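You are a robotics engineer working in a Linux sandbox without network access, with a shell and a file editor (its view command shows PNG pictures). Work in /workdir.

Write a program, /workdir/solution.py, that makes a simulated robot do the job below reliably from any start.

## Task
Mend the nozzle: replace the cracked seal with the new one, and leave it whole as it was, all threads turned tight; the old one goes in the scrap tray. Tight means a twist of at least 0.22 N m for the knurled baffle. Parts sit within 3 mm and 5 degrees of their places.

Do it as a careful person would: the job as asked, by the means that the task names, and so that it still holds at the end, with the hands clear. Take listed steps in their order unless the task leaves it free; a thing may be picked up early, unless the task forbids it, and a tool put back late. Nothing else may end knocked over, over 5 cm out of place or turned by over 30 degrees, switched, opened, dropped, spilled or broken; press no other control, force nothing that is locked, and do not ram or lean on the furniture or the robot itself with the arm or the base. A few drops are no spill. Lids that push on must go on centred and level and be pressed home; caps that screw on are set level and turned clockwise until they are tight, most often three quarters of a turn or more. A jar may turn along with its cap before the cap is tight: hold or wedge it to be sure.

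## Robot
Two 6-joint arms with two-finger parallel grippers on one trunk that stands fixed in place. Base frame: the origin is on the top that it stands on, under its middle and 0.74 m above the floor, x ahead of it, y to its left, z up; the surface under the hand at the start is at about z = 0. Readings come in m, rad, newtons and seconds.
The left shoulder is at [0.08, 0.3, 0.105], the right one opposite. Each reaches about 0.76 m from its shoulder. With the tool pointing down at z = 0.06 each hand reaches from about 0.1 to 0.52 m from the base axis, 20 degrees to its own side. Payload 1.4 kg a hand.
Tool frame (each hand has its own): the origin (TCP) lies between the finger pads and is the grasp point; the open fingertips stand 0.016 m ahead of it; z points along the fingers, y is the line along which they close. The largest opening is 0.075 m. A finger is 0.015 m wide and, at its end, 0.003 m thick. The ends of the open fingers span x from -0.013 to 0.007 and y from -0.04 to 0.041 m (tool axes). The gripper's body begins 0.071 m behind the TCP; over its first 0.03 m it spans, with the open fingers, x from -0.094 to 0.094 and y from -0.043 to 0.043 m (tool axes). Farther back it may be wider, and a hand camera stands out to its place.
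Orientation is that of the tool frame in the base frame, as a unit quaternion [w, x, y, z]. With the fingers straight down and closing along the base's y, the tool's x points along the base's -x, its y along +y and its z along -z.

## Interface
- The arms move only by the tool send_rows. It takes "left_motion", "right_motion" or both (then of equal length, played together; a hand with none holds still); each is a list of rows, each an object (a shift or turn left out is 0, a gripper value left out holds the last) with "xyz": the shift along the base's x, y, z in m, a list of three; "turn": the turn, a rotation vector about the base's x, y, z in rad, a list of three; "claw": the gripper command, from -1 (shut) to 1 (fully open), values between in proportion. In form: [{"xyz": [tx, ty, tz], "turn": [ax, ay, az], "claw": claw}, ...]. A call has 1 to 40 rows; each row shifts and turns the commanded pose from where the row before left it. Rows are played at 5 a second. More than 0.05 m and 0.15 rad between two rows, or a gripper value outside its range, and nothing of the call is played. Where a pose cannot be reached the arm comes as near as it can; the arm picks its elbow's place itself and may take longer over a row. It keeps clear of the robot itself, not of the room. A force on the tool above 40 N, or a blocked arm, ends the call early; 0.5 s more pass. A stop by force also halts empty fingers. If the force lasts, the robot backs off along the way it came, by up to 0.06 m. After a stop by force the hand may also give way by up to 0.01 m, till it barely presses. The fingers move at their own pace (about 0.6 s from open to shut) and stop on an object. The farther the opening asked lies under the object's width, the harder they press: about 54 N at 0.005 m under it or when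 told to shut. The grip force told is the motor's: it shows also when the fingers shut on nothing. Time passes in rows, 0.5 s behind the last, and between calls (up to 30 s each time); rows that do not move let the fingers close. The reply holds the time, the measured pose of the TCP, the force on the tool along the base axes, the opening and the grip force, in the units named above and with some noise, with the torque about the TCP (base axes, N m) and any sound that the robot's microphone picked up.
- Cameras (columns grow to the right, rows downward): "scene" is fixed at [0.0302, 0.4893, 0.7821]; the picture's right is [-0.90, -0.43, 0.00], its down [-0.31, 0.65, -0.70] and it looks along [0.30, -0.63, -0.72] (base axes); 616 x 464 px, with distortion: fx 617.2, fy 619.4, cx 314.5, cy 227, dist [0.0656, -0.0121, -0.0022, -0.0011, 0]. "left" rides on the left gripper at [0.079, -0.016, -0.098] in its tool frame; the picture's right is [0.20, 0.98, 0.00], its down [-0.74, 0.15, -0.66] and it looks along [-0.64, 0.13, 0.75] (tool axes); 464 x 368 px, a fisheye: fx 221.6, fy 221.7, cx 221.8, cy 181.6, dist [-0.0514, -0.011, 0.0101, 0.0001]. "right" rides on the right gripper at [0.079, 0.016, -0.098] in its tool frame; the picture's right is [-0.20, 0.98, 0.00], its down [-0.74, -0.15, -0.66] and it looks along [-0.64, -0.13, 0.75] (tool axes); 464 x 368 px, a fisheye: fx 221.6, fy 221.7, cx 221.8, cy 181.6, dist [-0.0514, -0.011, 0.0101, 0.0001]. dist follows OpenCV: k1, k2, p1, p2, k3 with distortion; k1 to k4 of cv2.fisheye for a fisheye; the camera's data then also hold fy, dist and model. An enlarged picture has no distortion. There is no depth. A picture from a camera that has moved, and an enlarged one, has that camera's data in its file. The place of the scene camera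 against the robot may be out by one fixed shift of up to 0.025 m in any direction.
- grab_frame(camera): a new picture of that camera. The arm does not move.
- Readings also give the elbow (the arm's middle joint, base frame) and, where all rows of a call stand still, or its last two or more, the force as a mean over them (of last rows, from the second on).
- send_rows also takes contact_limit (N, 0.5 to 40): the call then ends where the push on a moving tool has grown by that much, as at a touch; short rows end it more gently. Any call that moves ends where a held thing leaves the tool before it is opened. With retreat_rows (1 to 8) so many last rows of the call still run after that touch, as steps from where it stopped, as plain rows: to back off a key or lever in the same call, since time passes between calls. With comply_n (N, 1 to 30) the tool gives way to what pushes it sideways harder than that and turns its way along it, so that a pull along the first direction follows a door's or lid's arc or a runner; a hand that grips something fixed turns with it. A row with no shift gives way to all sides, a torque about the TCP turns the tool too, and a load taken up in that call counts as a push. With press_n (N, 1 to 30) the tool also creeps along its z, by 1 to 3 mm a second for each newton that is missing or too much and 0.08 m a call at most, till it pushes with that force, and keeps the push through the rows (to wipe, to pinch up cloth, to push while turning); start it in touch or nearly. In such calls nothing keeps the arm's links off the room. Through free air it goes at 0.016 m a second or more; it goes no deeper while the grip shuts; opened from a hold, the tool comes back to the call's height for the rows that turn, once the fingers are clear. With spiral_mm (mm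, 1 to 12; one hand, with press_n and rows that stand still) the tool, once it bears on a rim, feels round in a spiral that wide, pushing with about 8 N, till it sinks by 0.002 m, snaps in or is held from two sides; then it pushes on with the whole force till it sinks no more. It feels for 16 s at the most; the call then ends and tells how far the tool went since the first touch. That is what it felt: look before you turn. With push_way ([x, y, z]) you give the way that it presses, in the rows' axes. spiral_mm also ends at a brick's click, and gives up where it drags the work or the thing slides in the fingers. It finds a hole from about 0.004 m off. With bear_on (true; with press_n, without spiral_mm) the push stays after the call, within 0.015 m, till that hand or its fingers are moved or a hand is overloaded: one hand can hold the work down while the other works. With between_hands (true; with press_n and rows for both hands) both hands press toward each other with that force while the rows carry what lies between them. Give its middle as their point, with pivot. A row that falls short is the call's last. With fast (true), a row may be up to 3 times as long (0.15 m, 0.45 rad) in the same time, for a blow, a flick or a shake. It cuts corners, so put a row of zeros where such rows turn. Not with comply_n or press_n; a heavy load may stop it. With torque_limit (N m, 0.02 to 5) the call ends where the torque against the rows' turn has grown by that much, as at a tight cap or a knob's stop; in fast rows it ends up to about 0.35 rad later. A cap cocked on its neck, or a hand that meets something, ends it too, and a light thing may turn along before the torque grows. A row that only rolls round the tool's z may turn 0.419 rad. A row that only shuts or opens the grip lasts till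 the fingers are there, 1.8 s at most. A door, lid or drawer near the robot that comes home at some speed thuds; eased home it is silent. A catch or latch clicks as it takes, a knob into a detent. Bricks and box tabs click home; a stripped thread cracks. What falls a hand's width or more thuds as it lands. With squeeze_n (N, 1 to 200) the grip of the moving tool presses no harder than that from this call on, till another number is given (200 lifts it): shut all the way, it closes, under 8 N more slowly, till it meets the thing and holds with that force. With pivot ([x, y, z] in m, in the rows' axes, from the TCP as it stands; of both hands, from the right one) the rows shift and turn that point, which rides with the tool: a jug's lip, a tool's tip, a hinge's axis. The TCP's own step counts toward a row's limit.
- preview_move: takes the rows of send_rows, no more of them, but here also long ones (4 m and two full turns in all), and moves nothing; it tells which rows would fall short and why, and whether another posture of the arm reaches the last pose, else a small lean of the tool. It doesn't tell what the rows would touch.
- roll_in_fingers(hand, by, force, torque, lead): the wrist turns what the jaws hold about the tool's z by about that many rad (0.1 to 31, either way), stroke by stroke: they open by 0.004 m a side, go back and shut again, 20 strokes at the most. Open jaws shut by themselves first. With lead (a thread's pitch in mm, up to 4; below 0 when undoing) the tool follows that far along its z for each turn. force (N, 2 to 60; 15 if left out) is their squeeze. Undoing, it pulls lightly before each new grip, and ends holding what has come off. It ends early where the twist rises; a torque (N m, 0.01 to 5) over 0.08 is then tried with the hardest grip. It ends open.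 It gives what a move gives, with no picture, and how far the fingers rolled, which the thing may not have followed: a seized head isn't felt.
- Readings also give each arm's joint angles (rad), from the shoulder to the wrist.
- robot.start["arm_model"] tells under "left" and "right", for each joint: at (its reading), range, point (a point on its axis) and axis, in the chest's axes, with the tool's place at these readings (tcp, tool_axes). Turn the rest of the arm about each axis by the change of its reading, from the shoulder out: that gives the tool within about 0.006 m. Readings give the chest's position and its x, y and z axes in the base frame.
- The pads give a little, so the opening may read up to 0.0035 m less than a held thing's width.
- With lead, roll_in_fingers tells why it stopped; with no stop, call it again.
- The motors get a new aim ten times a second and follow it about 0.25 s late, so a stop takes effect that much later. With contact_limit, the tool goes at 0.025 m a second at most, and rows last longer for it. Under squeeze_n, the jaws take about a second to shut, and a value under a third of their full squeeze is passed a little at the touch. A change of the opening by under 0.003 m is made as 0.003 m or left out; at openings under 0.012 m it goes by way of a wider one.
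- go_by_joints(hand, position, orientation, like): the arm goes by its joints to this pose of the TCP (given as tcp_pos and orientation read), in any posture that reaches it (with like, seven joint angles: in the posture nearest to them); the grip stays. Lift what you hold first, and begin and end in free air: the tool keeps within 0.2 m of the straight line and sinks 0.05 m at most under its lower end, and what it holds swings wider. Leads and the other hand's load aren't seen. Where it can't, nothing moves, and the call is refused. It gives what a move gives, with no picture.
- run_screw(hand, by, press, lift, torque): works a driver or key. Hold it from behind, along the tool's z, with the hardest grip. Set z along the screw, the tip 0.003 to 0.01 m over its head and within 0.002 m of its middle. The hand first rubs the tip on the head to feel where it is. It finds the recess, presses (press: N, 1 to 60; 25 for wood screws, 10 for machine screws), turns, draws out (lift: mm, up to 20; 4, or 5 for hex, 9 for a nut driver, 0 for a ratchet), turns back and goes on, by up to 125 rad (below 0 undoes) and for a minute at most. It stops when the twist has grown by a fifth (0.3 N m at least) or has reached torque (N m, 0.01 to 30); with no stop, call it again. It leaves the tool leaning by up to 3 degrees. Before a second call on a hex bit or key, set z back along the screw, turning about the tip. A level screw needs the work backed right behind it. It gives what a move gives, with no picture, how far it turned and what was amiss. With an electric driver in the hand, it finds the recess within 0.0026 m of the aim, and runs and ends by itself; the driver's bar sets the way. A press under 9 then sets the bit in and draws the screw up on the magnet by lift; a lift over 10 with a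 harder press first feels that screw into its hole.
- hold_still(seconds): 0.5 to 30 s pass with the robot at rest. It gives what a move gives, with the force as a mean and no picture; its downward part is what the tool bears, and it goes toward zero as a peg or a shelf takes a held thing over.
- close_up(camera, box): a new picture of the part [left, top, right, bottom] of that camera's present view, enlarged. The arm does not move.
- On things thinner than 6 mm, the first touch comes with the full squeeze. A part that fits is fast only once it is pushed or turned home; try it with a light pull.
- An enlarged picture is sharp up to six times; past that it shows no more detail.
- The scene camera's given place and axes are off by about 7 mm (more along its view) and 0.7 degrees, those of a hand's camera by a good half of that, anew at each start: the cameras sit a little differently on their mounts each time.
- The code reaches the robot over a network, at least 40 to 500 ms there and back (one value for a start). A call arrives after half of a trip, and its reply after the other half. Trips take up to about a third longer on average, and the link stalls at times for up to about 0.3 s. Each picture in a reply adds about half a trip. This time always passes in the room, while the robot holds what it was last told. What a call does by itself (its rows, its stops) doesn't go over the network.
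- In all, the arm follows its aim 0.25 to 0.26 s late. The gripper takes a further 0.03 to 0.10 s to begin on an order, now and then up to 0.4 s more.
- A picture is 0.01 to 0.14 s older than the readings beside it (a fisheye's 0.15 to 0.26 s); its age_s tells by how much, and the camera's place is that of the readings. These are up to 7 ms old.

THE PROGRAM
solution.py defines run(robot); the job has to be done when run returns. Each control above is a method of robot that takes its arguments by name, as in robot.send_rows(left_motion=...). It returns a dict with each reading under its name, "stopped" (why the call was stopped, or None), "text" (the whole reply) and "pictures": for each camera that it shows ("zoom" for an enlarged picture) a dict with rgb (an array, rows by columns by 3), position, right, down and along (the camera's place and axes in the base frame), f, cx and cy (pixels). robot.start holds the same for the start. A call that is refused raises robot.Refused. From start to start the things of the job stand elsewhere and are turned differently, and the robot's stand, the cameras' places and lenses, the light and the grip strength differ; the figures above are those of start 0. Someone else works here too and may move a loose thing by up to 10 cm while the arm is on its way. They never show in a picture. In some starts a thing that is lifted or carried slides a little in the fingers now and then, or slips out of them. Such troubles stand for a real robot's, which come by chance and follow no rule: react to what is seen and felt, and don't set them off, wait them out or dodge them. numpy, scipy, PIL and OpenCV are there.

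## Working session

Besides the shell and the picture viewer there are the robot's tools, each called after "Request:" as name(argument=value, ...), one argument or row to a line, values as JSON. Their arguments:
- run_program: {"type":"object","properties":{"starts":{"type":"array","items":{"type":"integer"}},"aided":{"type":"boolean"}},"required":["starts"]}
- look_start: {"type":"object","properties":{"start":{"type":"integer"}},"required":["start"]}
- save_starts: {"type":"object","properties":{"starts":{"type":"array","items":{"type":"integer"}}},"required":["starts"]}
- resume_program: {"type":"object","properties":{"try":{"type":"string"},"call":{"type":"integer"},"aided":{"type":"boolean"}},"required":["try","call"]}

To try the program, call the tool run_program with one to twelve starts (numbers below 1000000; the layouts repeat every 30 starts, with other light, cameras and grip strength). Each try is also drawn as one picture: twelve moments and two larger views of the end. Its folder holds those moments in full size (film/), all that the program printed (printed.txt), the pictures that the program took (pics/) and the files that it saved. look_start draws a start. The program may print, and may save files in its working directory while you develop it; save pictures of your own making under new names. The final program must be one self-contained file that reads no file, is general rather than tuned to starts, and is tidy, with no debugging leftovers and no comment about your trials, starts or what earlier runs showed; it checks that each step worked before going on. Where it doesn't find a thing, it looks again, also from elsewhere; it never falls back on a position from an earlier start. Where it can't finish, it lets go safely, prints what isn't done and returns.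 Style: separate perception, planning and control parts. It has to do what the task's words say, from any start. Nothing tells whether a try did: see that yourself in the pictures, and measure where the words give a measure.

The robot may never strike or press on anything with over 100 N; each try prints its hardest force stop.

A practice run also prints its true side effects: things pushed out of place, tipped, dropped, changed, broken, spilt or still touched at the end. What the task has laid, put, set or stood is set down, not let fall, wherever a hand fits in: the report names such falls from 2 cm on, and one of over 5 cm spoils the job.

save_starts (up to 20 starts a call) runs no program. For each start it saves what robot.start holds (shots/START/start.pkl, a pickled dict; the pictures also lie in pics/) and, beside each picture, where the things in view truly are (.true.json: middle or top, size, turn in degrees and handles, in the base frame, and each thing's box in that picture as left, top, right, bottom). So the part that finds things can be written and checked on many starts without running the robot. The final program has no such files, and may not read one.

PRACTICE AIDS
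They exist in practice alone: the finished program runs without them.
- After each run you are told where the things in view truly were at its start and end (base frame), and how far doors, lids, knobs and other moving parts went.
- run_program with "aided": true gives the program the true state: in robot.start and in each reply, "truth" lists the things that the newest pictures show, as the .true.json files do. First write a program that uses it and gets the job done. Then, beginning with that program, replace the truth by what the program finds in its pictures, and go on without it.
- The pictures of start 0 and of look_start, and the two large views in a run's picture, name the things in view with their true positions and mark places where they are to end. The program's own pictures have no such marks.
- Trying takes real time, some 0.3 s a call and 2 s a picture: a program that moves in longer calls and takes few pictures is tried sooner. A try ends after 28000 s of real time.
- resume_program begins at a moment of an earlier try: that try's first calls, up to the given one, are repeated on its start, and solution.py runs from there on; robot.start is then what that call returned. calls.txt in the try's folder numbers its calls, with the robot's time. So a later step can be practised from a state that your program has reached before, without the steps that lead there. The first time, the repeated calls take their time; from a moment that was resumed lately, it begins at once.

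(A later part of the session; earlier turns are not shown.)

```bash
cd /workdir; cat src/e_things.py src/h_arm.py
```

```text
# ======================================================================================
# Perception, part 4: the things of the job
# ======================================================================================

class Thing:
    """Something that is looked for: by a patch of its looks (radius, height over the table) at first,
    then by its outline, which repeats after a turn by period."""

    def __init__(self, name, shape, likeness, radius, level, period=0.0):
        self.name, self.shape, self.likeness = name, shape, likeness
        self.radius, self.level, self.period = radius, level, period


class Part(Thing):
    """One round part of the stack. Its frame has its origin in the middle of its foot. seat is the
    foot's height in the nozzle, grip the height of the TCP over the foot, squeeze the grip's force."""

    def __init__(self, name, likeness, seat, grip, squeeze, profile):
        radius, self.height = np.array([c[:2] for c in profile]).max(0) * MM
        super().__init__(name, Shape([Lathe(profile)]), likeness, radius, 0.75 * self.height)
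        self.seat, self.grip, self.squeeze, self.profile = seat, grip, squeeze, profile
        self.opening = min(2 * radius + 0.018, FULL_OPENING)


def seal_profile(cue):
    return [(15.65, 1, cue), (22.5, 0, cue), (22.5, 10, cue), (21.5, 11, cue), (15.65, 11, ANY)]


FULL_OPENING = 0.075
STEM_TOP, STUD_TOP, PITCH = 0.104, 0.118, 1.25 * MM
TRAY_SIZE, TRAY_FLOOR = (0.13, 0.10, 0.03), 0.004
LEAFLET_WIDTH, LEAFLET_LEAN = 0.42, 26 * DEG

OLD_SEAL = Part("cracked seal", tinted(29, 6, 0.4), 0.036, 0.018, 12, seal_profile(BROWN))
NEW_SEAL = Part("new seal", tinted(140, 20, 0.55), 0.036, 0.018, 12, seal_profile(GREEN))
FLOW_RING = Part("flow ring", black, 0.047, 0.018, 20, [
    (15.7, 1, DARK), (26, 0, DARK), (26, 12, DARK), (23, 15, DARK), (15.7, 15, DARK)])
SLEEVE = Part("pattern sleeve", tinted(17, 8, 0.7), 0.062, 0.028, 20, [
    (15.7, 0.8, ANY), (22, 0, ANY), (22, 9.8, None), (24.8, 9.8, ORANGE), (28.7, 13.8, ORANGE),
    (28.7, 29.9, ORANGE), (26.7, 32, ORANGE), (15.7, 32, ANY)])
TOOTHED_RING = Part("toothed ring", rough, 0.094, 0.018, 20, [
    (15.7, 1, ANY), (24, 0, ANY), (24, 8, None), (19.2, 8, None), (19.2, 12, ANY), (15.7, 12, ANY)])
BAFFLE = Part("knurled baffle", tinted(39, 7, 0.65), 0.106, 0.018, 30, [
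    (0, 0, None), (18.5, 0.3, GOLD), (18.5, 13.8, ANY), (16.5, 16, ANY), (0, 16, None)])
WORN_STACK = [OLD_SEAL, FLOW_RING, SLEEVE, TOOTHED_RING, BAFFLE]
MENDED_STACK = [NEW_SEAL, FLOW_RING, SLEEVE, TOOTHED_RING, BAFFLE]

BODY = [(0, 4, None), (27.4, 4, None), (27.4, 12.5, None), (24, 12.5, None), (24, 36, None), (0, 36, None)]
STEM = [(0, 36, None), (15, 36, ANY), (15, 102, ANY), (13, 104, ANY), (3.9, 104, None), (3.9, 118, None),
        (0, 118, None)]


def nozzle_shape(stack):
    """The bolted plate, red bail, body and stem with these parts on it; x runs along the black grip."""
    edges = []
    for s in (-1, 1):
        edges += [edge((-0.068, s * 0.048, 0.002), (0.068, s * 0.048, 0.002), s * Y, DARK, 36, 0.002),
                  edge((s * 0.068, -0.048, 0.002), (s * 0.068, 0.048, 0.002), s * X, DARK, 26, 0.002),
                  edge((-0.06, -0.025, 0.0162), (-0.06, 0.025, 0.0162), s * X, RED, 14, 0.0047)]
        edges += [edge((-0.05, s * 0.033, 0.0176), (-0.01, s * 0.033, 0.023), q * Y, RED, 12, 0.0047)
                  for q in (-1, 1)]
    lathes = [Lathe(part.profile, part.seat) for part in stack] + [Lathe(BODY), Lathe(STEM)]
    return Shape(lathes, edges, [((0.02, -0.012, 0.008), (0.113, 0.012, 0.033))])


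def tray_shape():
    """The outer edges of the tray's rim and foot."""
    x, y, height = np.array(TRAY_SIZE) * [0.5, 0.5, 1]
    edges = []
    for s, z in itertools.product((-1, 1), (0.0, height)):
        edges += [edge((0.012 - x, s * y, z), (x - 0.012, s * y, z), s * Y, RED, 24),
                  edge((s * x, 0.012 - y, z), (s * x, y - 0.012, z), s * X, RED, 18)]
    return Shape(edges=edges, boxes=[((MM - x, MM - y, 0.0), (x - MM, y - MM, height - MM))])


NOZZLE = Thing("nozzle", nozzle_shape(WORN_STACK), SLEEVE.likeness, SLEEVE.radius, 0.083, 2 * np.pi)
TRAY = Thing("scrap tray", tray_shape(), tinted(-2, 10, 0.65), 0.07, 0.015, np.pi)

# A finger's outline: (x, distance from its pad, z) in the tool frame.
FINGER = np.array([(-40, 1.45, -23.4), (-6.3, -0.14, 14.6), (6.5, 0.06, 16), (6.5, 2.9, 16),
                   (6.8, 7.6, -11.6), (7, 15, -30)]) * MM
FINGER_ROOT = np.array([(7, 36, -57), (-5, 0, -58), (-50, 0, -45)]) * MM


def beside(points, opening, side):
    return (points + Y * opening / 2) * [1, side, 1]


def fingers_shape(opening):
    edges = []
    for s in (-1, 1):
        root, heel, tip, nail, knee, back = beside(FINGER, opening, s)
        edges += [edge(root, heel, -s * Y, DARK, 16), edge(heel, tip, -s * Y, DARK, 7)[:-1],
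                  edge(tip, nail, X + Z, DARK, 5)[1:-1], edge(nail, knee, s * Y, DARK, 14),
                  edge(knee, back, s * Y, DARK, 10)]
    return Shape(edges=edges)


def corners(place, x, y, low, high):
    return apply(place, list(itertools.product((-x, x), (-y, y), (low, high))))


# ======================================================================================
# Control, part 1: one arm with its camera
# ======================================================================================


TRAVEL_HEIGHT = 0.163


class Trouble(Exception):
    """A step did not work and cannot be made good."""


class Chain:
    """The arm's kinematics, from the model in the first readings."""

    def __init__(self, start, side):
        model = start["arm_model"][side]
        chest = pose(np.array(start["chest axes"]).T, start["chest position"])
        self.used = [i for i, axis in enumerate(model["axis"]) if any(axis)]
        self.home = np.array(model["at"])[self.used]
        self.range = np.array(model["range"])[self.used]
        self.points = apply(chest, np.array(model["point"])[self.used])
        self.axes = unit(np.array(model["axis"])[self.used]) @ chest[:3, :3].T
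        self.tool = chest @ pose(nearest_rotation(np.array(model["tool_axes"]).T), model["tcp"])
        self.base = self.points[0]

    def forward(self, q):
        """The tool's pose, and each joint's point and axis."""
        T, points, axes = np.eye(4), [], []
        for point, axis, angle in zip(self.points, self.axes, q - self.home):
            points.append(apply(T, point))
            axes.append(T[:3, :3] @ axis)
            R = rot(axis * angle)
            T = T @ pose(R, point - R @ point)
        return T @ self.tool, np.array(points), np.array(axes)

    def tool_at(self, q):
        return self.forward(q)[0]

    def inverse(self, goal):
        """Joint angles for a pose (joint ranges aside), or None if the arm is too short."""
        q = self.home.copy()
        swing = wrap(heading(goal[:3, 3] - self.base) - heading(self.tool[:3, 3] - self.base))
        roll = wrap(yaw_of_hand(goal) - yaw_of_hand(self.tool) - swing)
        q[0] += swing * np.sign(self.axes[0, 2])
        q[-1] += roll * np.sign(self.axes[-1, 2])
        for _ in range(40):
            T, points, axes = self.forward(q)
            error = gap_between(T, goal)
            if np.abs(error).max() < 2e-5:
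                return q
            J = np.c_[np.cross(axes, T[:3, 3] - points), axes].T
            step = np.linalg.solve(J.T @ J + 1e-5 * np.eye(6), J.T @ error)
            q += step / max(1, np.abs(step).max() / 0.4)
        return None


class Calibration:
    """What the readings leave out, fitted to pictures: the joints' offsets, the camera's seat on the
    hand and the nozzle's place. The TCP's first reading sets the origin; slack counts as noise."""

    OFFSET, MOUNT, NOZZLE = slice(0, 6), slice(6, 12), slice(12, 16)
    SPREAD = np.r_[np.array([0.4, 0.7, 0.6, 2.5, 1.5, 2]) * DEG, [5 * MM] * 3, [0.35 * DEG] * 3, 0.03, 0.03, 1 * MM, 0.2]
    SLACK = 0.2 * DEG

    def __init__(self, chain, first_q, mount):
        self.chain, self.first_q, self.given_mount, self.first_nozzle = chain, first_q, mount, np.eye(4)
        self.state, self.covariance, self.sightings = np.zeros(16), np.diag(self.SPREAD ** 2), []

    def origin(self, offset):
        return shift(*(self.chain.tool_at(self.first_q) - self.chain.tool_at(self.first_q + offset))[:3, 3])

    def tool(self, read, q, state=None):
        """The true pose of the tool at these readings."""
        offset = (self.state if state is None else state)[self.OFFSET]
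        return self.origin(offset) @ self.chain.tool_at(q + offset) @ inv(self.chain.tool_at(q)) @ read

    def joints_for(self, goal):
        """The joint readings at which the tool truly has this pose, or None."""
        offset = self.state[self.OFFSET]
        q = self.chain.inverse(inv(self.origin(offset)) @ goal)
        return None if q is None else q - offset

    def mount(self, state=None):
        return twist((self.state if state is None else state)[self.MOUNT]) @ self.given_mount

    def nozzle(self, state=None):
        x, y, z, yaw = (self.state if state is None else state)[self.NOZZLE]
        return shift(x, y, z) @ self.first_nozzle @ pose(rot(Z * yaw))

    def fingers_seen(self, state, slack):
        return inv(self.mount(state))

    def nozzle_seen(self, read, q):
        """Where the nozzle lies in the camera's frame at these readings, by state and slack."""
        def predict(state, slack):
            loose = self.chain.tool_at(q + slack) @ inv(self.chain.tool_at(q))
            return inv(self.tool(loose @ read, q + slack, state) @ self.mount(state)) @ self.nozzle(state)
        return predict

    def linearise(self, predict, about):
        """How a predicted pose changes with the state, and its covariance from slack."""
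        J = jacobian(lambda d: untwist(inv(about) @ predict(self.state + d[6:], d[:6])), 22)
        return J[:, 6:], J[:, :6] @ J[:, :6].T * self.SLACK ** 2

    def expect(self, predict):
        """A predicted pose and its covariance."""
        T = predict(self.state, 0)
        J, slack = self.linearise(predict, T)
        return T, J @ self.covariance @ J.T + slack + 1e-10 * np.eye(6)

    def learn(self, predict, fit):
        self.sightings.append((predict, fit))
        for _ in range(3):
            A, b = np.diag(self.SPREAD ** -2), -self.state / self.SPREAD ** 2
            for function, seen in self.sightings:
                J, slack = self.linearise(function, seen.T)
                weight = seen.information @ np.linalg.inv(np.eye(6) + slack @ seen.information)
                A += J.T @ weight @ J
                b -= J.T @ weight @ untwist(inv(seen.T) @ function(self.state, 0))
            self.covariance = np.linalg.inv(A)
            self.state = self.state + self.covariance @ b


class Arm:
    """Moves and pictures in true (calibrated) poses."""

    def __init__(self, robot, side):
        self.robot, self.side = robot, side
        self.chain = Chain(robot.start, side)
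        self.note(robot.start)
        self.fisheye = View(robot.start["pictures"][side])
        self.calibration = Calibration(self.chain, self.q, inv(self.read) @ self.fisheye.pose)

    def note(self, reply):
        w, x, y, z = reply[self.side + "_orientation"]
        self.read = pose(Rotation.from_quat([x, y, z, w]).as_matrix(), reply[self.side + "_tcp_pos"])
        self.q = np.array(reply[self.side + "_joint angles"])[self.chain.used]
        self.opening = reply[self.side + "_finger_gap"]
        self.force = np.array(reply[self.side + "_force"])
        self.torque = np.array(reply[self.side + "_torque"])
        self.stopped = reply["stopped"]
        self.reply = reply

    @property
    def tool(self):
        return self.calibration.tool(self.read, self.q)

    @property
    def camera(self):
        return self.tool @ self.calibration.mount()

    def bearing(self, p):
        return heading(np.asarray(p)[:2] - self.chain.base[:2])

    def margin(self, goal):
        """How far the joints stay from their limits at this pose."""
        q = self.calibration.joints_for(goal)
        return -1.0 if q is None else min((q - self.chain.range[:, 0]).min(), (self.chain.range[:, 1] - q).min())

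    def reaches(self, goal):
        return self.margin(goal) > 0.02

    def within_reach(self, goal):
        """This pose, with the fingers leaned outward as far as it takes to get there."""
        across = rot(Z * self.bearing(goal[:3, 3])) @ -Y
        for lean in np.arange(0, 56, 3) * DEG:
            leaned = pose(rot(across * lean) @ goal[:3, :3], goal[:3, 3])
            if self.reaches(leaned):
                return leaned
        raise Trouble("a place is out of the arm's reach")

    def reading_for(self, goal):
        q = self.calibration.joints_for(goal)
        if q is None:
            raise Trouble("a place is out of the arm's reach")
        return self.chain.tool_at(q)

    def send(self, steps, claw=None, **options):
        rows = [{"xyz": [float(v) for v in step[:3]], "turn": [float(v) for v in step[3:]]} for step in steps]
        if claw is not None:
            rows[0]["claw"] = float(claw)
        for first in range(0, len(rows), 40):
            self.note(self.robot.send_rows(**{self.side + "_motion": rows[first:first + 40]}, **options))
            if self.stopped:
                return False
        return True

    def follow(self, path, stride=0.03, swing=0.12, **options):
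        """Go through these poses in straight lines. Tells whether nothing stopped the arm."""
        steps, here, last = [], self.tool, self.read
        for goal in path:
            d = gap_between(here, goal)
            n = int(np.ceil(max(np.linalg.norm(d[:3]) / stride, np.linalg.norm(d[3:]) / swing)))
            for k in range(1, n + 1):
                reading = self.reading_for(blend(here, goal, k / n))
                steps.append(gap_between(last, reading))
                last = reading
            here = goal
        return self.send(steps, **options)

    def raised(self, T):
        return self.within_reach(shift(z=max(TRAVEL_HEIGHT - T[2, 3], 0)) @ T)

    def travel(self, goal, **options):
        """Go up, swing across above all that stands on the table, and come down to the goal."""
        up, over = self.raised(self.tool), self.raised(goal)
        first, last = self.chain.inverse(up), self.chain.inverse(over)
        n = int(np.abs(last - first).max() / 0.1) + 1
        swing = [self.chain.tool_at(first + (last - first) * k / n) for k in range(1, n + 1)]
        return self.follow([up, *swing, goal], **options)

    def settle(self, goal, within=0.5 * MM, tries=5, **options):
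        """Go to a pose and work off what friction leaves over."""
        for _ in range(tries):
            if not self.follow([goal], **options):
                return False
            miss = gap_between(self.tool, goal)
            if np.linalg.norm(miss[:3]) < within and np.linalg.norm(miss[3:5]) < within / 0.1:
                break
        return True

    def set_opening(self, width):
        self.send([np.zeros(6)], claw=np.clip(2 * width / FULL_OPENING - 1, -1, 1))

    def grip(self, squeeze):
        self.send([np.zeros(6)] * 3, claw=-1, squeeze_n=squeeze)

    def look(self, points=None, fingers=True):
        """A picture from the hand: the whole view, or enlarged to these points of the base frame."""
        if points is None:
            view = View(self.robot.grab_frame(camera=self.side)["pictures"][self.side])
        else:
            uv = self.fisheye.pixels(apply(inv(self.camera), points))
            middle = np.clip((uv.min(0) + uv.max(0)) / 2, 60, [self.fisheye.width - 60, self.fisheye.height - 60])
            half = np.clip(np.ptp(uv, axis=0).max() / 2 + 6, 40, 125)
            low = np.maximum(middle - half, 0)
            high = np.minimum(middle + half, [self.fisheye.width, self.fisheye.height])
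            box = [int(v) for v in (*low, *high)]
            view = View(self.robot.close_up(camera=self.side, box=box)["pictures"]["zoom"])
        if fingers:
            for s in (-1, 1):
                root = np.array([(7, s * 36, -57), (-5, 0, -58), (-50, 0, -45)]) * MM + s * Y * self.opening / 2
                view.block(apply(inv(self.calibration.mount()), np.vstack([finger_corners(self.opening, s), root])))
        return view
```

```bash
cd /workdir; cat dev/wrap.py dev/lib.py dev/e7.py dev/e8.py mk.sh; cat tmp/mlog.py tmp/top.py tmp/k3.py tmp/k4.py tmp/c5.py; ls tmp
```

```text
# ---------------------------------------------------------------- development only
import pickle, time
np.set_printoptions(precision=4,suppress=True,linewidth=200)
FITS=[]
def truth(r,name):
    for t in r.get('truth') or []:
        if t['name']==name and 'centre' in t: return t
def keep(tag,view,**kw):
    FITS.append(dict(tag=tag,pic=view.lens,blocked=np.packbits(view.blocked),**kw))
def dump(): pickle.dump(FITS,open('log.pkl','wb'))
def show(a,tag='',ref=None):
    T=a.tool; p=T[:3,3] if ref is None else T[:3,3]-ref
    print(f"{tag:10s} p{(p*1000).round(1)} tilt{(T[:2,2]/DEG).round(1)} yaw {yaw_of_hand(T)/DEG:.1f} f{a.force} tq{a.torque} gap {a.opening*1000:.1f} gf {a.reply[a.side+'_grasp_force']} q5 {a.q[3]:.2f} q7 {a.q[5]:.2f}",a.stopped or '', [l for l in a.reply['text'].split('\n') if not l.startswith(('left_','right_','chest','time_s','right joints','left joints'))] or '')
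import sys,glob,json,pickle,time,numpy as np,cv2
exec(''.join(open(f).read() for f in sorted(glob.glob('/workdir/src/*.py'))))
np.set_printoptions(precision=3,suppress=True,linewidth=200)
def load_view(l):
    v=View(l['pic'])
    if l.get('blocked') is not None: v.blocked=np.unpackbits(l['blocked'])[:v.height*v.width].reshape(v.height,v.width)
    return v
def overlay(v,fits,text='',s=1.4):
    im=cv2.resize(v.rgb[:,:,::-1],None,fx=s,fy=s,interpolation=cv2.INTER_CUBIC)
    for f in fits:
        uv,sh,su=(f.uv,f.shown,f.support) if not isinstance(f,dict) else (f['uv'],f['shown'],f['support'])
        for p,a,b in zip(uv,sh,su):
            if a: cv2.circle(im,tuple(int(round(((c+.5)*s-.5)*16)) for c in p),20,(0,255,0) if b>0.3 else (255,0,255),-1,cv2.LINE_AA,4)
    cv2.putText(im,text,(5,20),0,0.6,(255,255,0),2); return im
def montage(ims,cols,name='/workdir/tmp/a.png'):
    h=max(i.shape[0] for i in ims); w=max(i.shape[1] for i in ims); out=[]
    for i in ims:
        c=np.zeros((h,w,3),np.uint8); c[:i.shape[0],:i.shape[1]]=i; out.append(c)
    while len(out)%cols: out.append(out[0]*0)
    cv2.imwrite(name,np.vstack([np.hstack(out[k:k+cols]) for k in range(0,len(out),cols)]))
def bundle_old(items,D,sig,reaches=(6,4,3,2,2,2)):
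    """items: dict(view,build,T,spread,cover); D: dict of params; sig: dict of prior sd for those to fit"""
    keys=list(sig); D0=dict(D); D=dict(D)
    for it in items: it.setdefault('T0',it['T'])
    for reach in reaches:
        H=np.diag([sig[k]**-2.0*0.09 for k in keys]); g=-H@np.array([D[k]-D0[k] for k in keys])
        for it in items:
            v=it['view']; f=it['fit']=Fit(v,it['build'](D),it['T0'],it['spread'],reaches=(reach,reach),start=it['T'],cover=it.get('cover',())); T=it['T']=f.T
            eye=inv(T)[:3,3]; pts,tan,nor,cue,shown,own=it['build'](D).outline(eye)
            uv,al,ac=project_outline(v,T,pts,tan,nor); off,w=trace_edges(v,uv,al,ac,cue,reach); w=w*f.shown*np.clip(1-(off/(reach*.9))**2,0,1)**2
            J=jacobian(lambda d:(v.pixels(apply(T@twist(d),pts))*ac).sum(1),6); K=[]
            for k in keys:
                p2=it['build']({**D,k:D[k]+1e-3}).outline(eye)[0]
                K.append(((v.pixels(apply(T,p2))-uv)*ac).sum(1)/1e-3 if len(p2)==len(pts) else 0*off)
            K=np.array(K).T; P=np.diag(np.array(it['spread'])**-2.0)
            A=np.linalg.inv(J.T@(J*w[:,None])+P); B=K.T@(J*w[:,None])
            H+=K.T@(K*w[:,None])-B@A@B.T; g+=K.T@(w*off)-B@A@(J.T@(w*off)-P@untwist(inv(it['T0'])@T))
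        d=np.linalg.solve(H,g)
        for k,x in zip(keys,d): D[k]+=x
    sd=np.sqrt(np.diag(np.linalg.inv(H)))*0.3
    print(' '.join(f'{k}={D[k]:.2f}({s:.2f})' for k,s in zip(keys,sd))); print('scores',np.array([it['fit'].score for it in items]))
    return D
def tr(robot,name):
    t=truth(robot.grab_frame(camera='right'),name); print('   truth',name,t and (t['centre'],t['yaw'],t['tilt']))
def shot(a,tag,P,r=0.032):
    v=a.look(box_points(shift(*P),(r,r),-r/3,r)); keep(tag,v,cam=a.camera,tool=a.tool,gap=a.opening,mount=a.calibration.mount(),P=P); 
def scene(robot,tag,P,w=52):
    v=View(robot.start['pictures']['scene']); u,w2=v.pixels(apply(inv(v.pose),P))
    keep(tag,View(robot.close_up(camera='scene',box=[int(u-w),int(w2-w*.75),int(u+w),int(w2+w*.75)])['pictures']['zoom']))
def main(robot):
    a,stack,N,yaw=calibrate(robot); c=a.calibration
    H=lambda z,y=0: hand_at(N+Z*z,yaw+y)
    a.settle(H(0.15,-1.3)); a.set_opening(0.055)
    a.settle(H(0.135,-1.3),stride=.005); z=0.124
    for stroke in range(14):
        a.settle(H(z,-1.3),stride=.005); a.grip(40)
        z+=1.25*MM*2.6/6.283
        a.follow([H(z,1.3)]); z0=a.tool[2,3]
        a.send([[0,0,0.002,0,0,0]]*3,contact_limit=8); show(a,f'pull{stroke}',N); tr(robot,'knurled baffle')
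        if a.tool[2,3]-z0>0.003: break
        a.follow([H(z,1.3)]); a.set_opening(0.05)
    spots=[a.chain.base*[1,1,0]+r*rot(Z*b)[:,0] for r,b in ((.30,-1.0),(.30,-1.35),(.2,-1.0),(.2,-1.5),(.3,1.35))]
    for k,part in enumerate(stack[::-1]):
        if k:
            a.set_opening(min(.075,2*part.radius+0.018))
            a.settle(H(0.15)); see_nozzle(a,stack[:5-k],slack_only=True); shot(a,'top '+part.name,N+Z*.1)
            scene(robot,'stem',N+Z*.085)
            a.settle(H(part.seat+part.grip+.012),stride=.01); a.settle(H(part.seat+part.grip),stride=.004); show(a,'at',N); see_nozzle(a,stack[:5-k],slack_only=True)
            a.grip(part.squeeze); show(a,'grip',N)
            for z in np.arange(part.seat+part.grip+.012,0.135,0.012):
                a.follow([H(z)],stride=.004); show(a,'lift',N)
        a.follow([H(0.128+part.grip,1.3*(k==0))],stride=.005); a.settle(H(0.128+part.grip)); show(a,'off',N); tr(robot,part.name)
        shot(a,'hand '+part.name,a.tool[:3,3]-Z*part.grip); see_nozzle(a,stack[:4-k],slack_only=True)
        S=spots[k]; b=a.bearing(S); r0=apart(N,a.chain.base); r1=apart(S,a.chain.base)
        arc=lambda t,z: hand_at(a.chain.base*[1,1,0]+(r0+(r1-r0)*t)*rot(Z*(yaw+(b-yaw)*t))[:,0]+Z*z,yaw+(b-yaw)*t)
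        a.follow([arc(t,0.15) for t in (.25,.5,.75,1)]+[arc(1,0.08)]); shot(a,'hand2 '+part.name,a.tool[:3,3]-Z*part.grip)
        a.settle(arc(1,part.grip+0.01)); a.settle(arc(1,part.grip),stride=.003,tries=2); show(a,'set',S); tr(robot,part.name)
        a.set_opening(.075); a.follow([arc(1,0.06)],stride=.01); shot(a,'table '+part.name,S); tr(robot,part.name); print('   spot',S)
        a.follow([arc(1,0.09)@shift(.05)]); shot(a,'table '+part.name,S);  a.follow([arc(1,0.09)@shift(-.05)]); shot(a,'table '+part.name,S)
        a.follow([arc(t,0.15) for t in (1,.75,.5,.25,0)])
    for z,r,y in ((.15,0,0),(.15,-.05,0),(.15,0,1),(.15,0,-1),(.1,0,0),(.06,0,0)):
        a.follow([H(z,y)@shift(-r)]); see_nozzle(a,[],slack_only=True)
    a.follow([H(.15)]); scene(robot,'stem',N+Z*.085); a.follow([H(.15)@shift(.1)]); scene(robot,'stem',N+Z*.085)
def run(robot):
    try: main(robot)
    finally: dump()
def box_points(T,half,z0,z1): return apply(T,list(itertools.product((-half[0],half[0]),(-half[1],half[1]),(z0,z1))))
def main(robot):
    a=Arm(robot,'right'); c=a.calibration; B=a.chain.base
    TR={t['name']:t for t in robot.start['truth'] if 'centre' in t}
    def k(tag,v):
        keep(tag,v,read=a.read,q=a.q,gap=a.opening,cam=a.camera,mount=c.mount())
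    for i,b in enumerate((-0.15,0.5,1.15)):
        a.travel(hand_at(polar(B,.21,b,.23),b,20*DEG))
        if i==0:
            v=a.look(apply(a.tool,np.vstack([finger_corners(a.opening,s)[:5] for s in (-1,1)])),fingers=False); k('fingers',v)
            fn=lambda s: inv(c.mount(s)); T,S=c.expect(fn)
            f=best_fit(v,fingers_shape(a.opening),T,S,starts_around(T,.007,.007),reaches=(20,12,8,5,3,2,2)); c.learn(fn,f); print(f.score)
        k('over',a.look())
        TR.update({t['name']:t for t in robot.grab_frame(camera='right')['truth'] if 'centre' in t and t['name'] not in TR}) if len(TR)<8 else 0
    t=TR['knurled baffle']; N=upright([*t['centre'][:2],0],t['yaw']*DEG); yaw=a.bearing(N[:3,3])
    for r,z,dy in ((-.04,.165,0),(-.02,.16,-1.0),(-.02,.16,1.0),(-.10,.10,0),(0,.15,0)):
        a.travel(a.within_reach(hand_at(polar(N[:3,3],r,yaw,z),yaw+dy)))
        k('noz',a.look(np.vstack([box_points(N,(.07,.05),0,0),box_points(N,(.02,.02),0.1,.125)])))
    for name in ('new seal','scrap tray'):
        P=np.array(TR[name]['centre']); b=a.bearing(P)
        a.travel(a.within_reach(hand_at(polar(P,-.02,b,.16),b))); k('wide '+name,a.look()); h=.04 if name[0]=='n' else .08
        k(name,a.look(box_points(shift(*P),(h,h),-.01,.01)))
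    FITS.append(dict(tag='truth',truth=TR,start={k:v for k,v in robot.start.items()}))
def run(robot):
    try: main(robot)
    finally: dump()
#!/bin/bash
cd /workdir; cat src/*.py dev/wrap.py "$@" > solution.py; python3 -m py_compile solution.py
import sys,pickle,numpy as np,cv2
# usage: mlog.py log.pkl cols [indices]
L=pickle.load(open(sys.argv[1],'rb')); cols=int(sys.argv[2])
idx=[int(a) for a in sys.argv[3:]] or range(len(L))
ims=[]
for i in idx:
    im=L[i]['pic']['rgb'][:,:,::-1]
    c=np.zeros((464,616,3),np.uint8); s=min(616/im.shape[1],464/im.shape[0]); im=cv2.resize(im,None,fx=s,fy=s,interpolation=cv2.INTER_CUBIC)
    c[:im.shape[0],:im.shape[1]]=im[:464,:616]; cv2.putText(c,f"{i} {L[i]['tag']}",(5,20),0,0.6,(255,255,0),2); ims.append(c)
while len(ims)%cols: ims.append(ims[0]*0)
cv2.imwrite('/workdir/tmp/a.png',np.vstack([np.hstack(ims[k:k+cols]) for k in range(0,len(ims),cols)]))
import sys,glob,json,pickle,numpy as np,cv2
src=''.join(open(f).read() for f in sorted(glob.glob('src/*.py'))); exec(src)
ims=[]
S=0.003
xs=np.arange(0.65,-0.15,-S); ys=np.arange(0.45,-0.65,-S)
G=np.stack([*np.meshgrid(xs,ys,indexing='ij'),np.zeros((len(xs),len(ys)))],-1)
px=lambda p:(int((0.45-p[1])/S),int((0.65-p[0])/S))
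for n in [int(a) for a in sys.argv[1:]]:
    st=pickle.load(open(f'shots/{n}/start.pkl','rb')); v=View(st['pictures']['scene'])
    uv=v.pixels(apply(inv(v.pose),G)); im=(v.colours(uv)*v.shows(uv)[...,None]).astype(np.uint8)[:,:,::-1].copy()
    im=np.clip(im*(130/v.level),0,255).astype(np.uint8)
    T={}
    for f in glob.glob(f'shots/{n}/pics/*.true.json'):
        d=json.load(open(f)); d=d if isinstance(d,list) else d.get('things',d)
        for t in d:
            if 'centre' in t: T[t['name']]=t
    for k,t in T.items():
        c=np.array(t['centre']); s=np.array(t['size'])/2
        P=apply(upright(c,t['yaw']*DEG),[(a*s[0],b*s[1],0) for a,b in((1,1),(1,-1),(-1,-1),(-1,1))])
        cv2.polylines(im,[np.array([px(p) for p in P])],True,(255,0,255),1)
    for r in(.17,.44): cv2.circle(im,px((.06,-.3)),int(r/S),(0,255,255),1)
    for s in('left','right'): cv2.drawMarker(im,px(st[s+'_tcp_pos']),(255,255,0),0,8)
    cv2.drawMarker(im,px((0,0)),(0,0,255),0,8)
    cv2.putText(im,str(n),(5,20),0,.6,(255,255,0),2); ims.append(im)
while len(ims)%5: ims.append(ims[0]*0)
cv2.imwrite('tmp/a.png',np.vstack([np.hstack(ims[k:k+5]) for k in range(0,len(ims),5)]))
exec(open('/workdir/dev/lib.py').read())
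from scipy.optimize import least_squares
OUT=pickle.load(open('tmp/k1.pkl','rb'))
np.set_printoptions(precision=2,floatmode='fixed',sign=' ')
K=np.array([1e3]*3+[57.3]*3)
def feats(ch,q):
    T,P,A=ch.forward(q); com=apply(T,[-.035,0,-.1])
    tq=lambda p,j: np.cross(p-P[j],-Z)@A[j]
    return np.array([[0,tq(com,1),0,0,0,0],[0,tq(P[2],1),0,0,0,0],[0,0,tq(com,2),0,0,0],[0,0,0,tq(com,3),0,0],[0,0,0,0,tq(com,4),0]]).T
def build(o):
    ch=Chain(o['start'],'right'); rows=[]
    for tag,read,q,T,H in o['rec']:
        if tag=='mount': rows.append((tag,None,None,T,np.linalg.cholesky(H+1e-3*np.eye(6)).T,None)); continue
        J=jacobian(lambda d: untwist(inv(T)@inv(ch.forward(q+d)[0]@o['mount'])@ch.forward(q)[0]@o['mount']@T),6)
        S=J@J.T*(0.1*DEG)**2
        if tag=='seal': S=S+np.diag([.0005,.0005,.0005,0.002,.002,10])**2
        W=H@np.linalg.inv(np.eye(6)+S@H); W=(W+W.T)/2+1e-3*np.eye(6)
        rows.append((tag,inv(ch.forward(q)[0])@read,q,T,np.linalg.cholesky(W).T,feats(ch,q)))
    return ch,rows
B={n:build(o) for n,o in OUT.items()}
SP=np.r_[np.array([1,1,1,3,2,2])*DEG,[.004]*3,[.35*DEG]*3,.02,.02,.02,.01]
def res(n,x,k,raw=False):
    o=OUT[n]; ch,rows=B[n]; m=twist(x[6:12])@o['mount']; out=[x/SP]; R=[]
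    for tag,c,q,T,Wc,F in rows:
        if tag=='mount': r=untwist(inv(T)@inv(m))
        else: r=untwist(inv(T)@inv(shift(*x[12:15])@ch.forward(q+x[:6]+F@k)[0]@c@m)@(o['N']@pose(rot(Z*x[15])) if tag=='noz' else o['P']))
        out.append(Wc@r); R.append(r)
    return np.array(R) if raw else np.concatenate(out)
for usek in (0,1):
    k=np.zeros(5); XS={n:np.zeros(16) for n in OUT}
    for it in range(4):
        A=np.eye(5)/(5*DEG)**2*(1 if usek else 1e12); b=-A@k; tot=0
        for n in OUT:
            x=XS[n]; J=jacobian(lambda d:res(n,x+d[:16],k+d[16:]),21); r=res(n,x,k); Jx,Jk=J[:,:16],J[:,16:]
            Pi=np.linalg.pinv(Jx); XS[n]=x-Pi@r; Q=np.eye(len(r))-Jx@Pi; A+=Jk.T@Q@Jk; b-=Jk.T@Q@r; tot+=r@r
        if it<3: k+=np.linalg.solve(A,b)
    print('chi2',tot,'k deg/m',k/DEG,np.sqrt(np.diag(np.linalg.inv(A)))/DEG)
    RR=[]
    for n in OUT:
        x=XS[n]; ch=B[n][0]; q0=np.array(OUT[n]['start']['right_joint angles'])[ch.used]
        RR.append(res(n,x,k,True)*K)
        if usek: print(n,'dq',x[:6]/DEG,'shift',x[12:15]*1e3,'err at start',(gap_between(ch.forward(q0)[0],shift(*x[12:15])@ch.forward(q0+x[:6]+feats(ch,q0)@k)[0])*K),q0[1])
    print(np.c_[np.mean(RR,0),np.std(RR,0)][1:])
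exec(open('/workdir/dev/lib.py').read())
stack=[OLD_SEAL,FLOW_RING,SLEEVE,TOOTHED_RING,BAFFLE]; NS=nozzle_shape(stack); OUT={}
for n in (0,2,10,14,15,17,18,21,24,28):
    L=pickle.load(open(f'runs/012_start{n}/log.pkl','rb')); TR=L[-1]['truth']; st=L[-1]['start']
    class R: start=st
    a=Arm(R,'right'); c=a.calibration
    v=load_view(L[0]); T,S=c.expect(c.fingers_seen)
    f=best_fit(v,fingers_shape(L[0]['gap']),T,S,starts_around(T,.007,.007),reaches=(20,12,8,5,3,2,2)); c.learn(c.fingers_seen,f)
    t=TR['knurled baffle']; N=upright([*t['centre'][:2],0],t['yaw']*DEG); c.first_nozzle=N; sc=[]
    for k,l in enumerate([l for l in L if l['tag']=='noz']):
        fn=c.nozzle_seen(l['read'],l['q']); T,S=c.expect(fn); v=load_view(l)
        f=best_fit(v,NS,T,S,starts_around(T,.008,.008) if k==0 else [T],reaches=(14,10,6,4,3,2,2)); c.learn(fn,f); sc.append(f.score)
    res=[untwist(inv(fn(c.state,0))@f.T) for fn,f in c.sightings[1:]]
    for l in L[:-1]: l['cam0']=l['cam']; l['cam']=c.tool(l['read'],l['q'])@c.mount(); l['mount']=c.mount()
    l=[l for l in L if l['tag']=='new seal'][0]; cam=l['cam']; P=shift(*TR['new seal']['centre'][:2]); T=inv(cam)@P
    f=best_fit(load_view(l),NEW_SEAL.shape,T,[.01,.01,.01,.03,.03,1e-3],starts_around(T,.006,.006),reaches=(14,10,6,4,3,2,2))
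    k=np.array([1e3]*3+[57.3]*3)
    print(n,np.round(sc,2),'dq',(c.state[:6]/DEG).round(1),'noz',(c.state[12:]*[1e3,1e3,1e3,57]).round(1),'seal',round(f.score,2),(gap_between(P,cam@f.T)*k).round(1)[:5],'res',(np.sqrt(np.mean(np.square(res),0))*k).round(1))
    OUT[n]=L
pickle.dump(OUT,open('tmp/survey.pkl','wb'))
exec(open('/workdir/dev/lib.py').read())
OUT=pickle.load(open('tmp/survey.pkl','rb')); ims=[]
for n,L in OUT.items():
    t=L[-1]['truth']['scrap tray']; C=upright([*t['centre'][:2],0],t['yaw']*DEG)
    l=[l for l in L if l['tag']=='scrap tray'][0]; v=load_view(l); v.pose=l['cam']
    f=fit_around(v,TRAY.shape,C,[.02,.02,.003,.015,.015,.1],.008); print(n,round(f.score,2),untwist(inv(C)@f.place)*np.r_[[1e3]*3,[57]*3],end=' ')
    if n in(0,15,24): ims.append(overlay(v,[f],s=1.2))
    vs=[load_view(l) for l in L if l['tag']=='over']
    for v,l in zip(vs,[l for l in L if l['tag']=='over']): v.pose=l['cam']
    print(brightest_line(vs,.42)[1])
montage(ims,3)
D.pkl
F.pkl
a.png
a1.png
a2.png
a3.png
a4.png
arm1.pkl
arm1.py
arm2.py
c1.py
c2.py
c3.py
c4.py
c5.py
cal1.pkl
cal1.py
cal2.py
f11.png
f4.png
fin.py
fin2.py
h1.py
k1.pkl
k1.py
k2.py
k3.py
k4.py
l.pkl
l1.py
l2.py
m0.png
m1.png
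m2.png
m2.py
m3.png
m4.png
mlog.py
mont.py
r1.py
survey.pkl
tab.py
top.py
tri.py
```

View /workdir/start0/pics/000_scene.png

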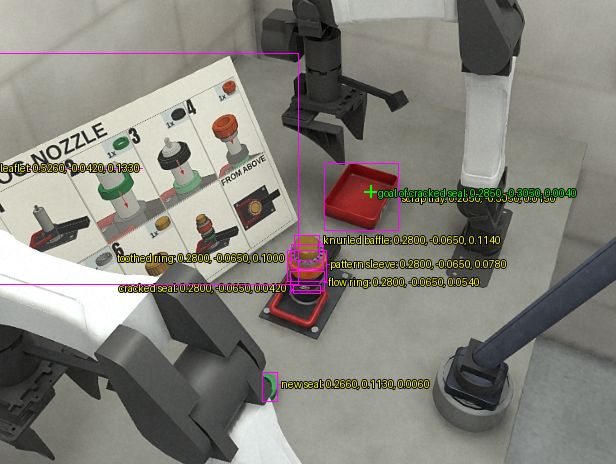

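```bash
cd /workdir; python3 - <<'E'
import pickle
L=pickle.load(open('runs/011_start3/log.pkl','rb'))
print([(i,l['tag']) for i,l in enumerate(L)])
E
python3 tmp/mlog.py runs/011_start3/log.pkl 4 6 16 26 36 46 29 49 52; ls runs/011_start3 runs/009_start0 runs/009_start0/pics | head -60
```

```text
[(0, 'fingers'), (1, 'noz'), (2, 'noz'), (3, 'noz'), (4, 'noz'), (5, 'noz'), (6, 'hand knurled baffle'), (7, 'noz'), (8, 'hand2 knurled baffle'), (9, 'table knurled baffle'), (10, 'table knurled baffle'), (11, 'table knurled baffle'), (12, 'noz'), (13, 'top toothed ring'), (14, 'stem'), (15, 'noz'), (16, 'hand toothed ring'), (17, 'noz'), (18, 'hand2 toothed ring'), (19, 'table toothed ring'), (20, 'table toothed ring'), (21, 'table toothed ring'), (22, 'noz'), (23, 'top pattern sleeve'), (24, 'stem'), (25, 'noz'), (26, 'hand pattern sleeve'), (27, 'noz'), (28, 'hand2 pattern sleeve'), (29, 'table pattern sleeve'), (30, 'table pattern sleeve'), (31, 'table pattern sleeve'), (32, 'noz'), (33, 'top flow ring'), (34, 'stem'), (35, 'noz'), (36, 'hand flow ring'), (37, 'noz'), (38, 'hand2 flow ring'), (39, 'table flow ring'), (40, 'table flow ring'), (41, 'table flow ring'), (42, 'noz'), (43, 'top cracked seal'), (44, 'stem'), (45, 'noz'), (46, 'hand cracked seal'), (47, 'noz'), (48, 'hand2 cracked seal'), (49, 'table cracked seal'), (50, 'table cracked seal'), (51, 'table cracked seal'), (52, 'noz'), (53, 'noz'), (54, 'noz'), (55, 'noz'), (56, 'noz'), (57, 'noz'), (58, 'stem'), (59, 'stem')]
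runs/009_start0:
calls.txt
film
film.png
log.pkl
pics
printed.txt
solution.py

runs/009_start0/pics:
000_left.json
000_left.png
000_right.json
000_right.png
000_scene.json
000_scene.png
004_zoom.json
004_zoom.png
007_zoom.json
007_zoom.png
009_zoom.json
009_zoom.png
010_right.json
010_right.png
014_zoom.json
014_zoom.png
016_zoom.json
016_zoom.png
017_scene.json
017_scene.png

runs/011_start3:
calls.txt
film
film.png
log.pkl
pics
printed.txt
solution.py
```

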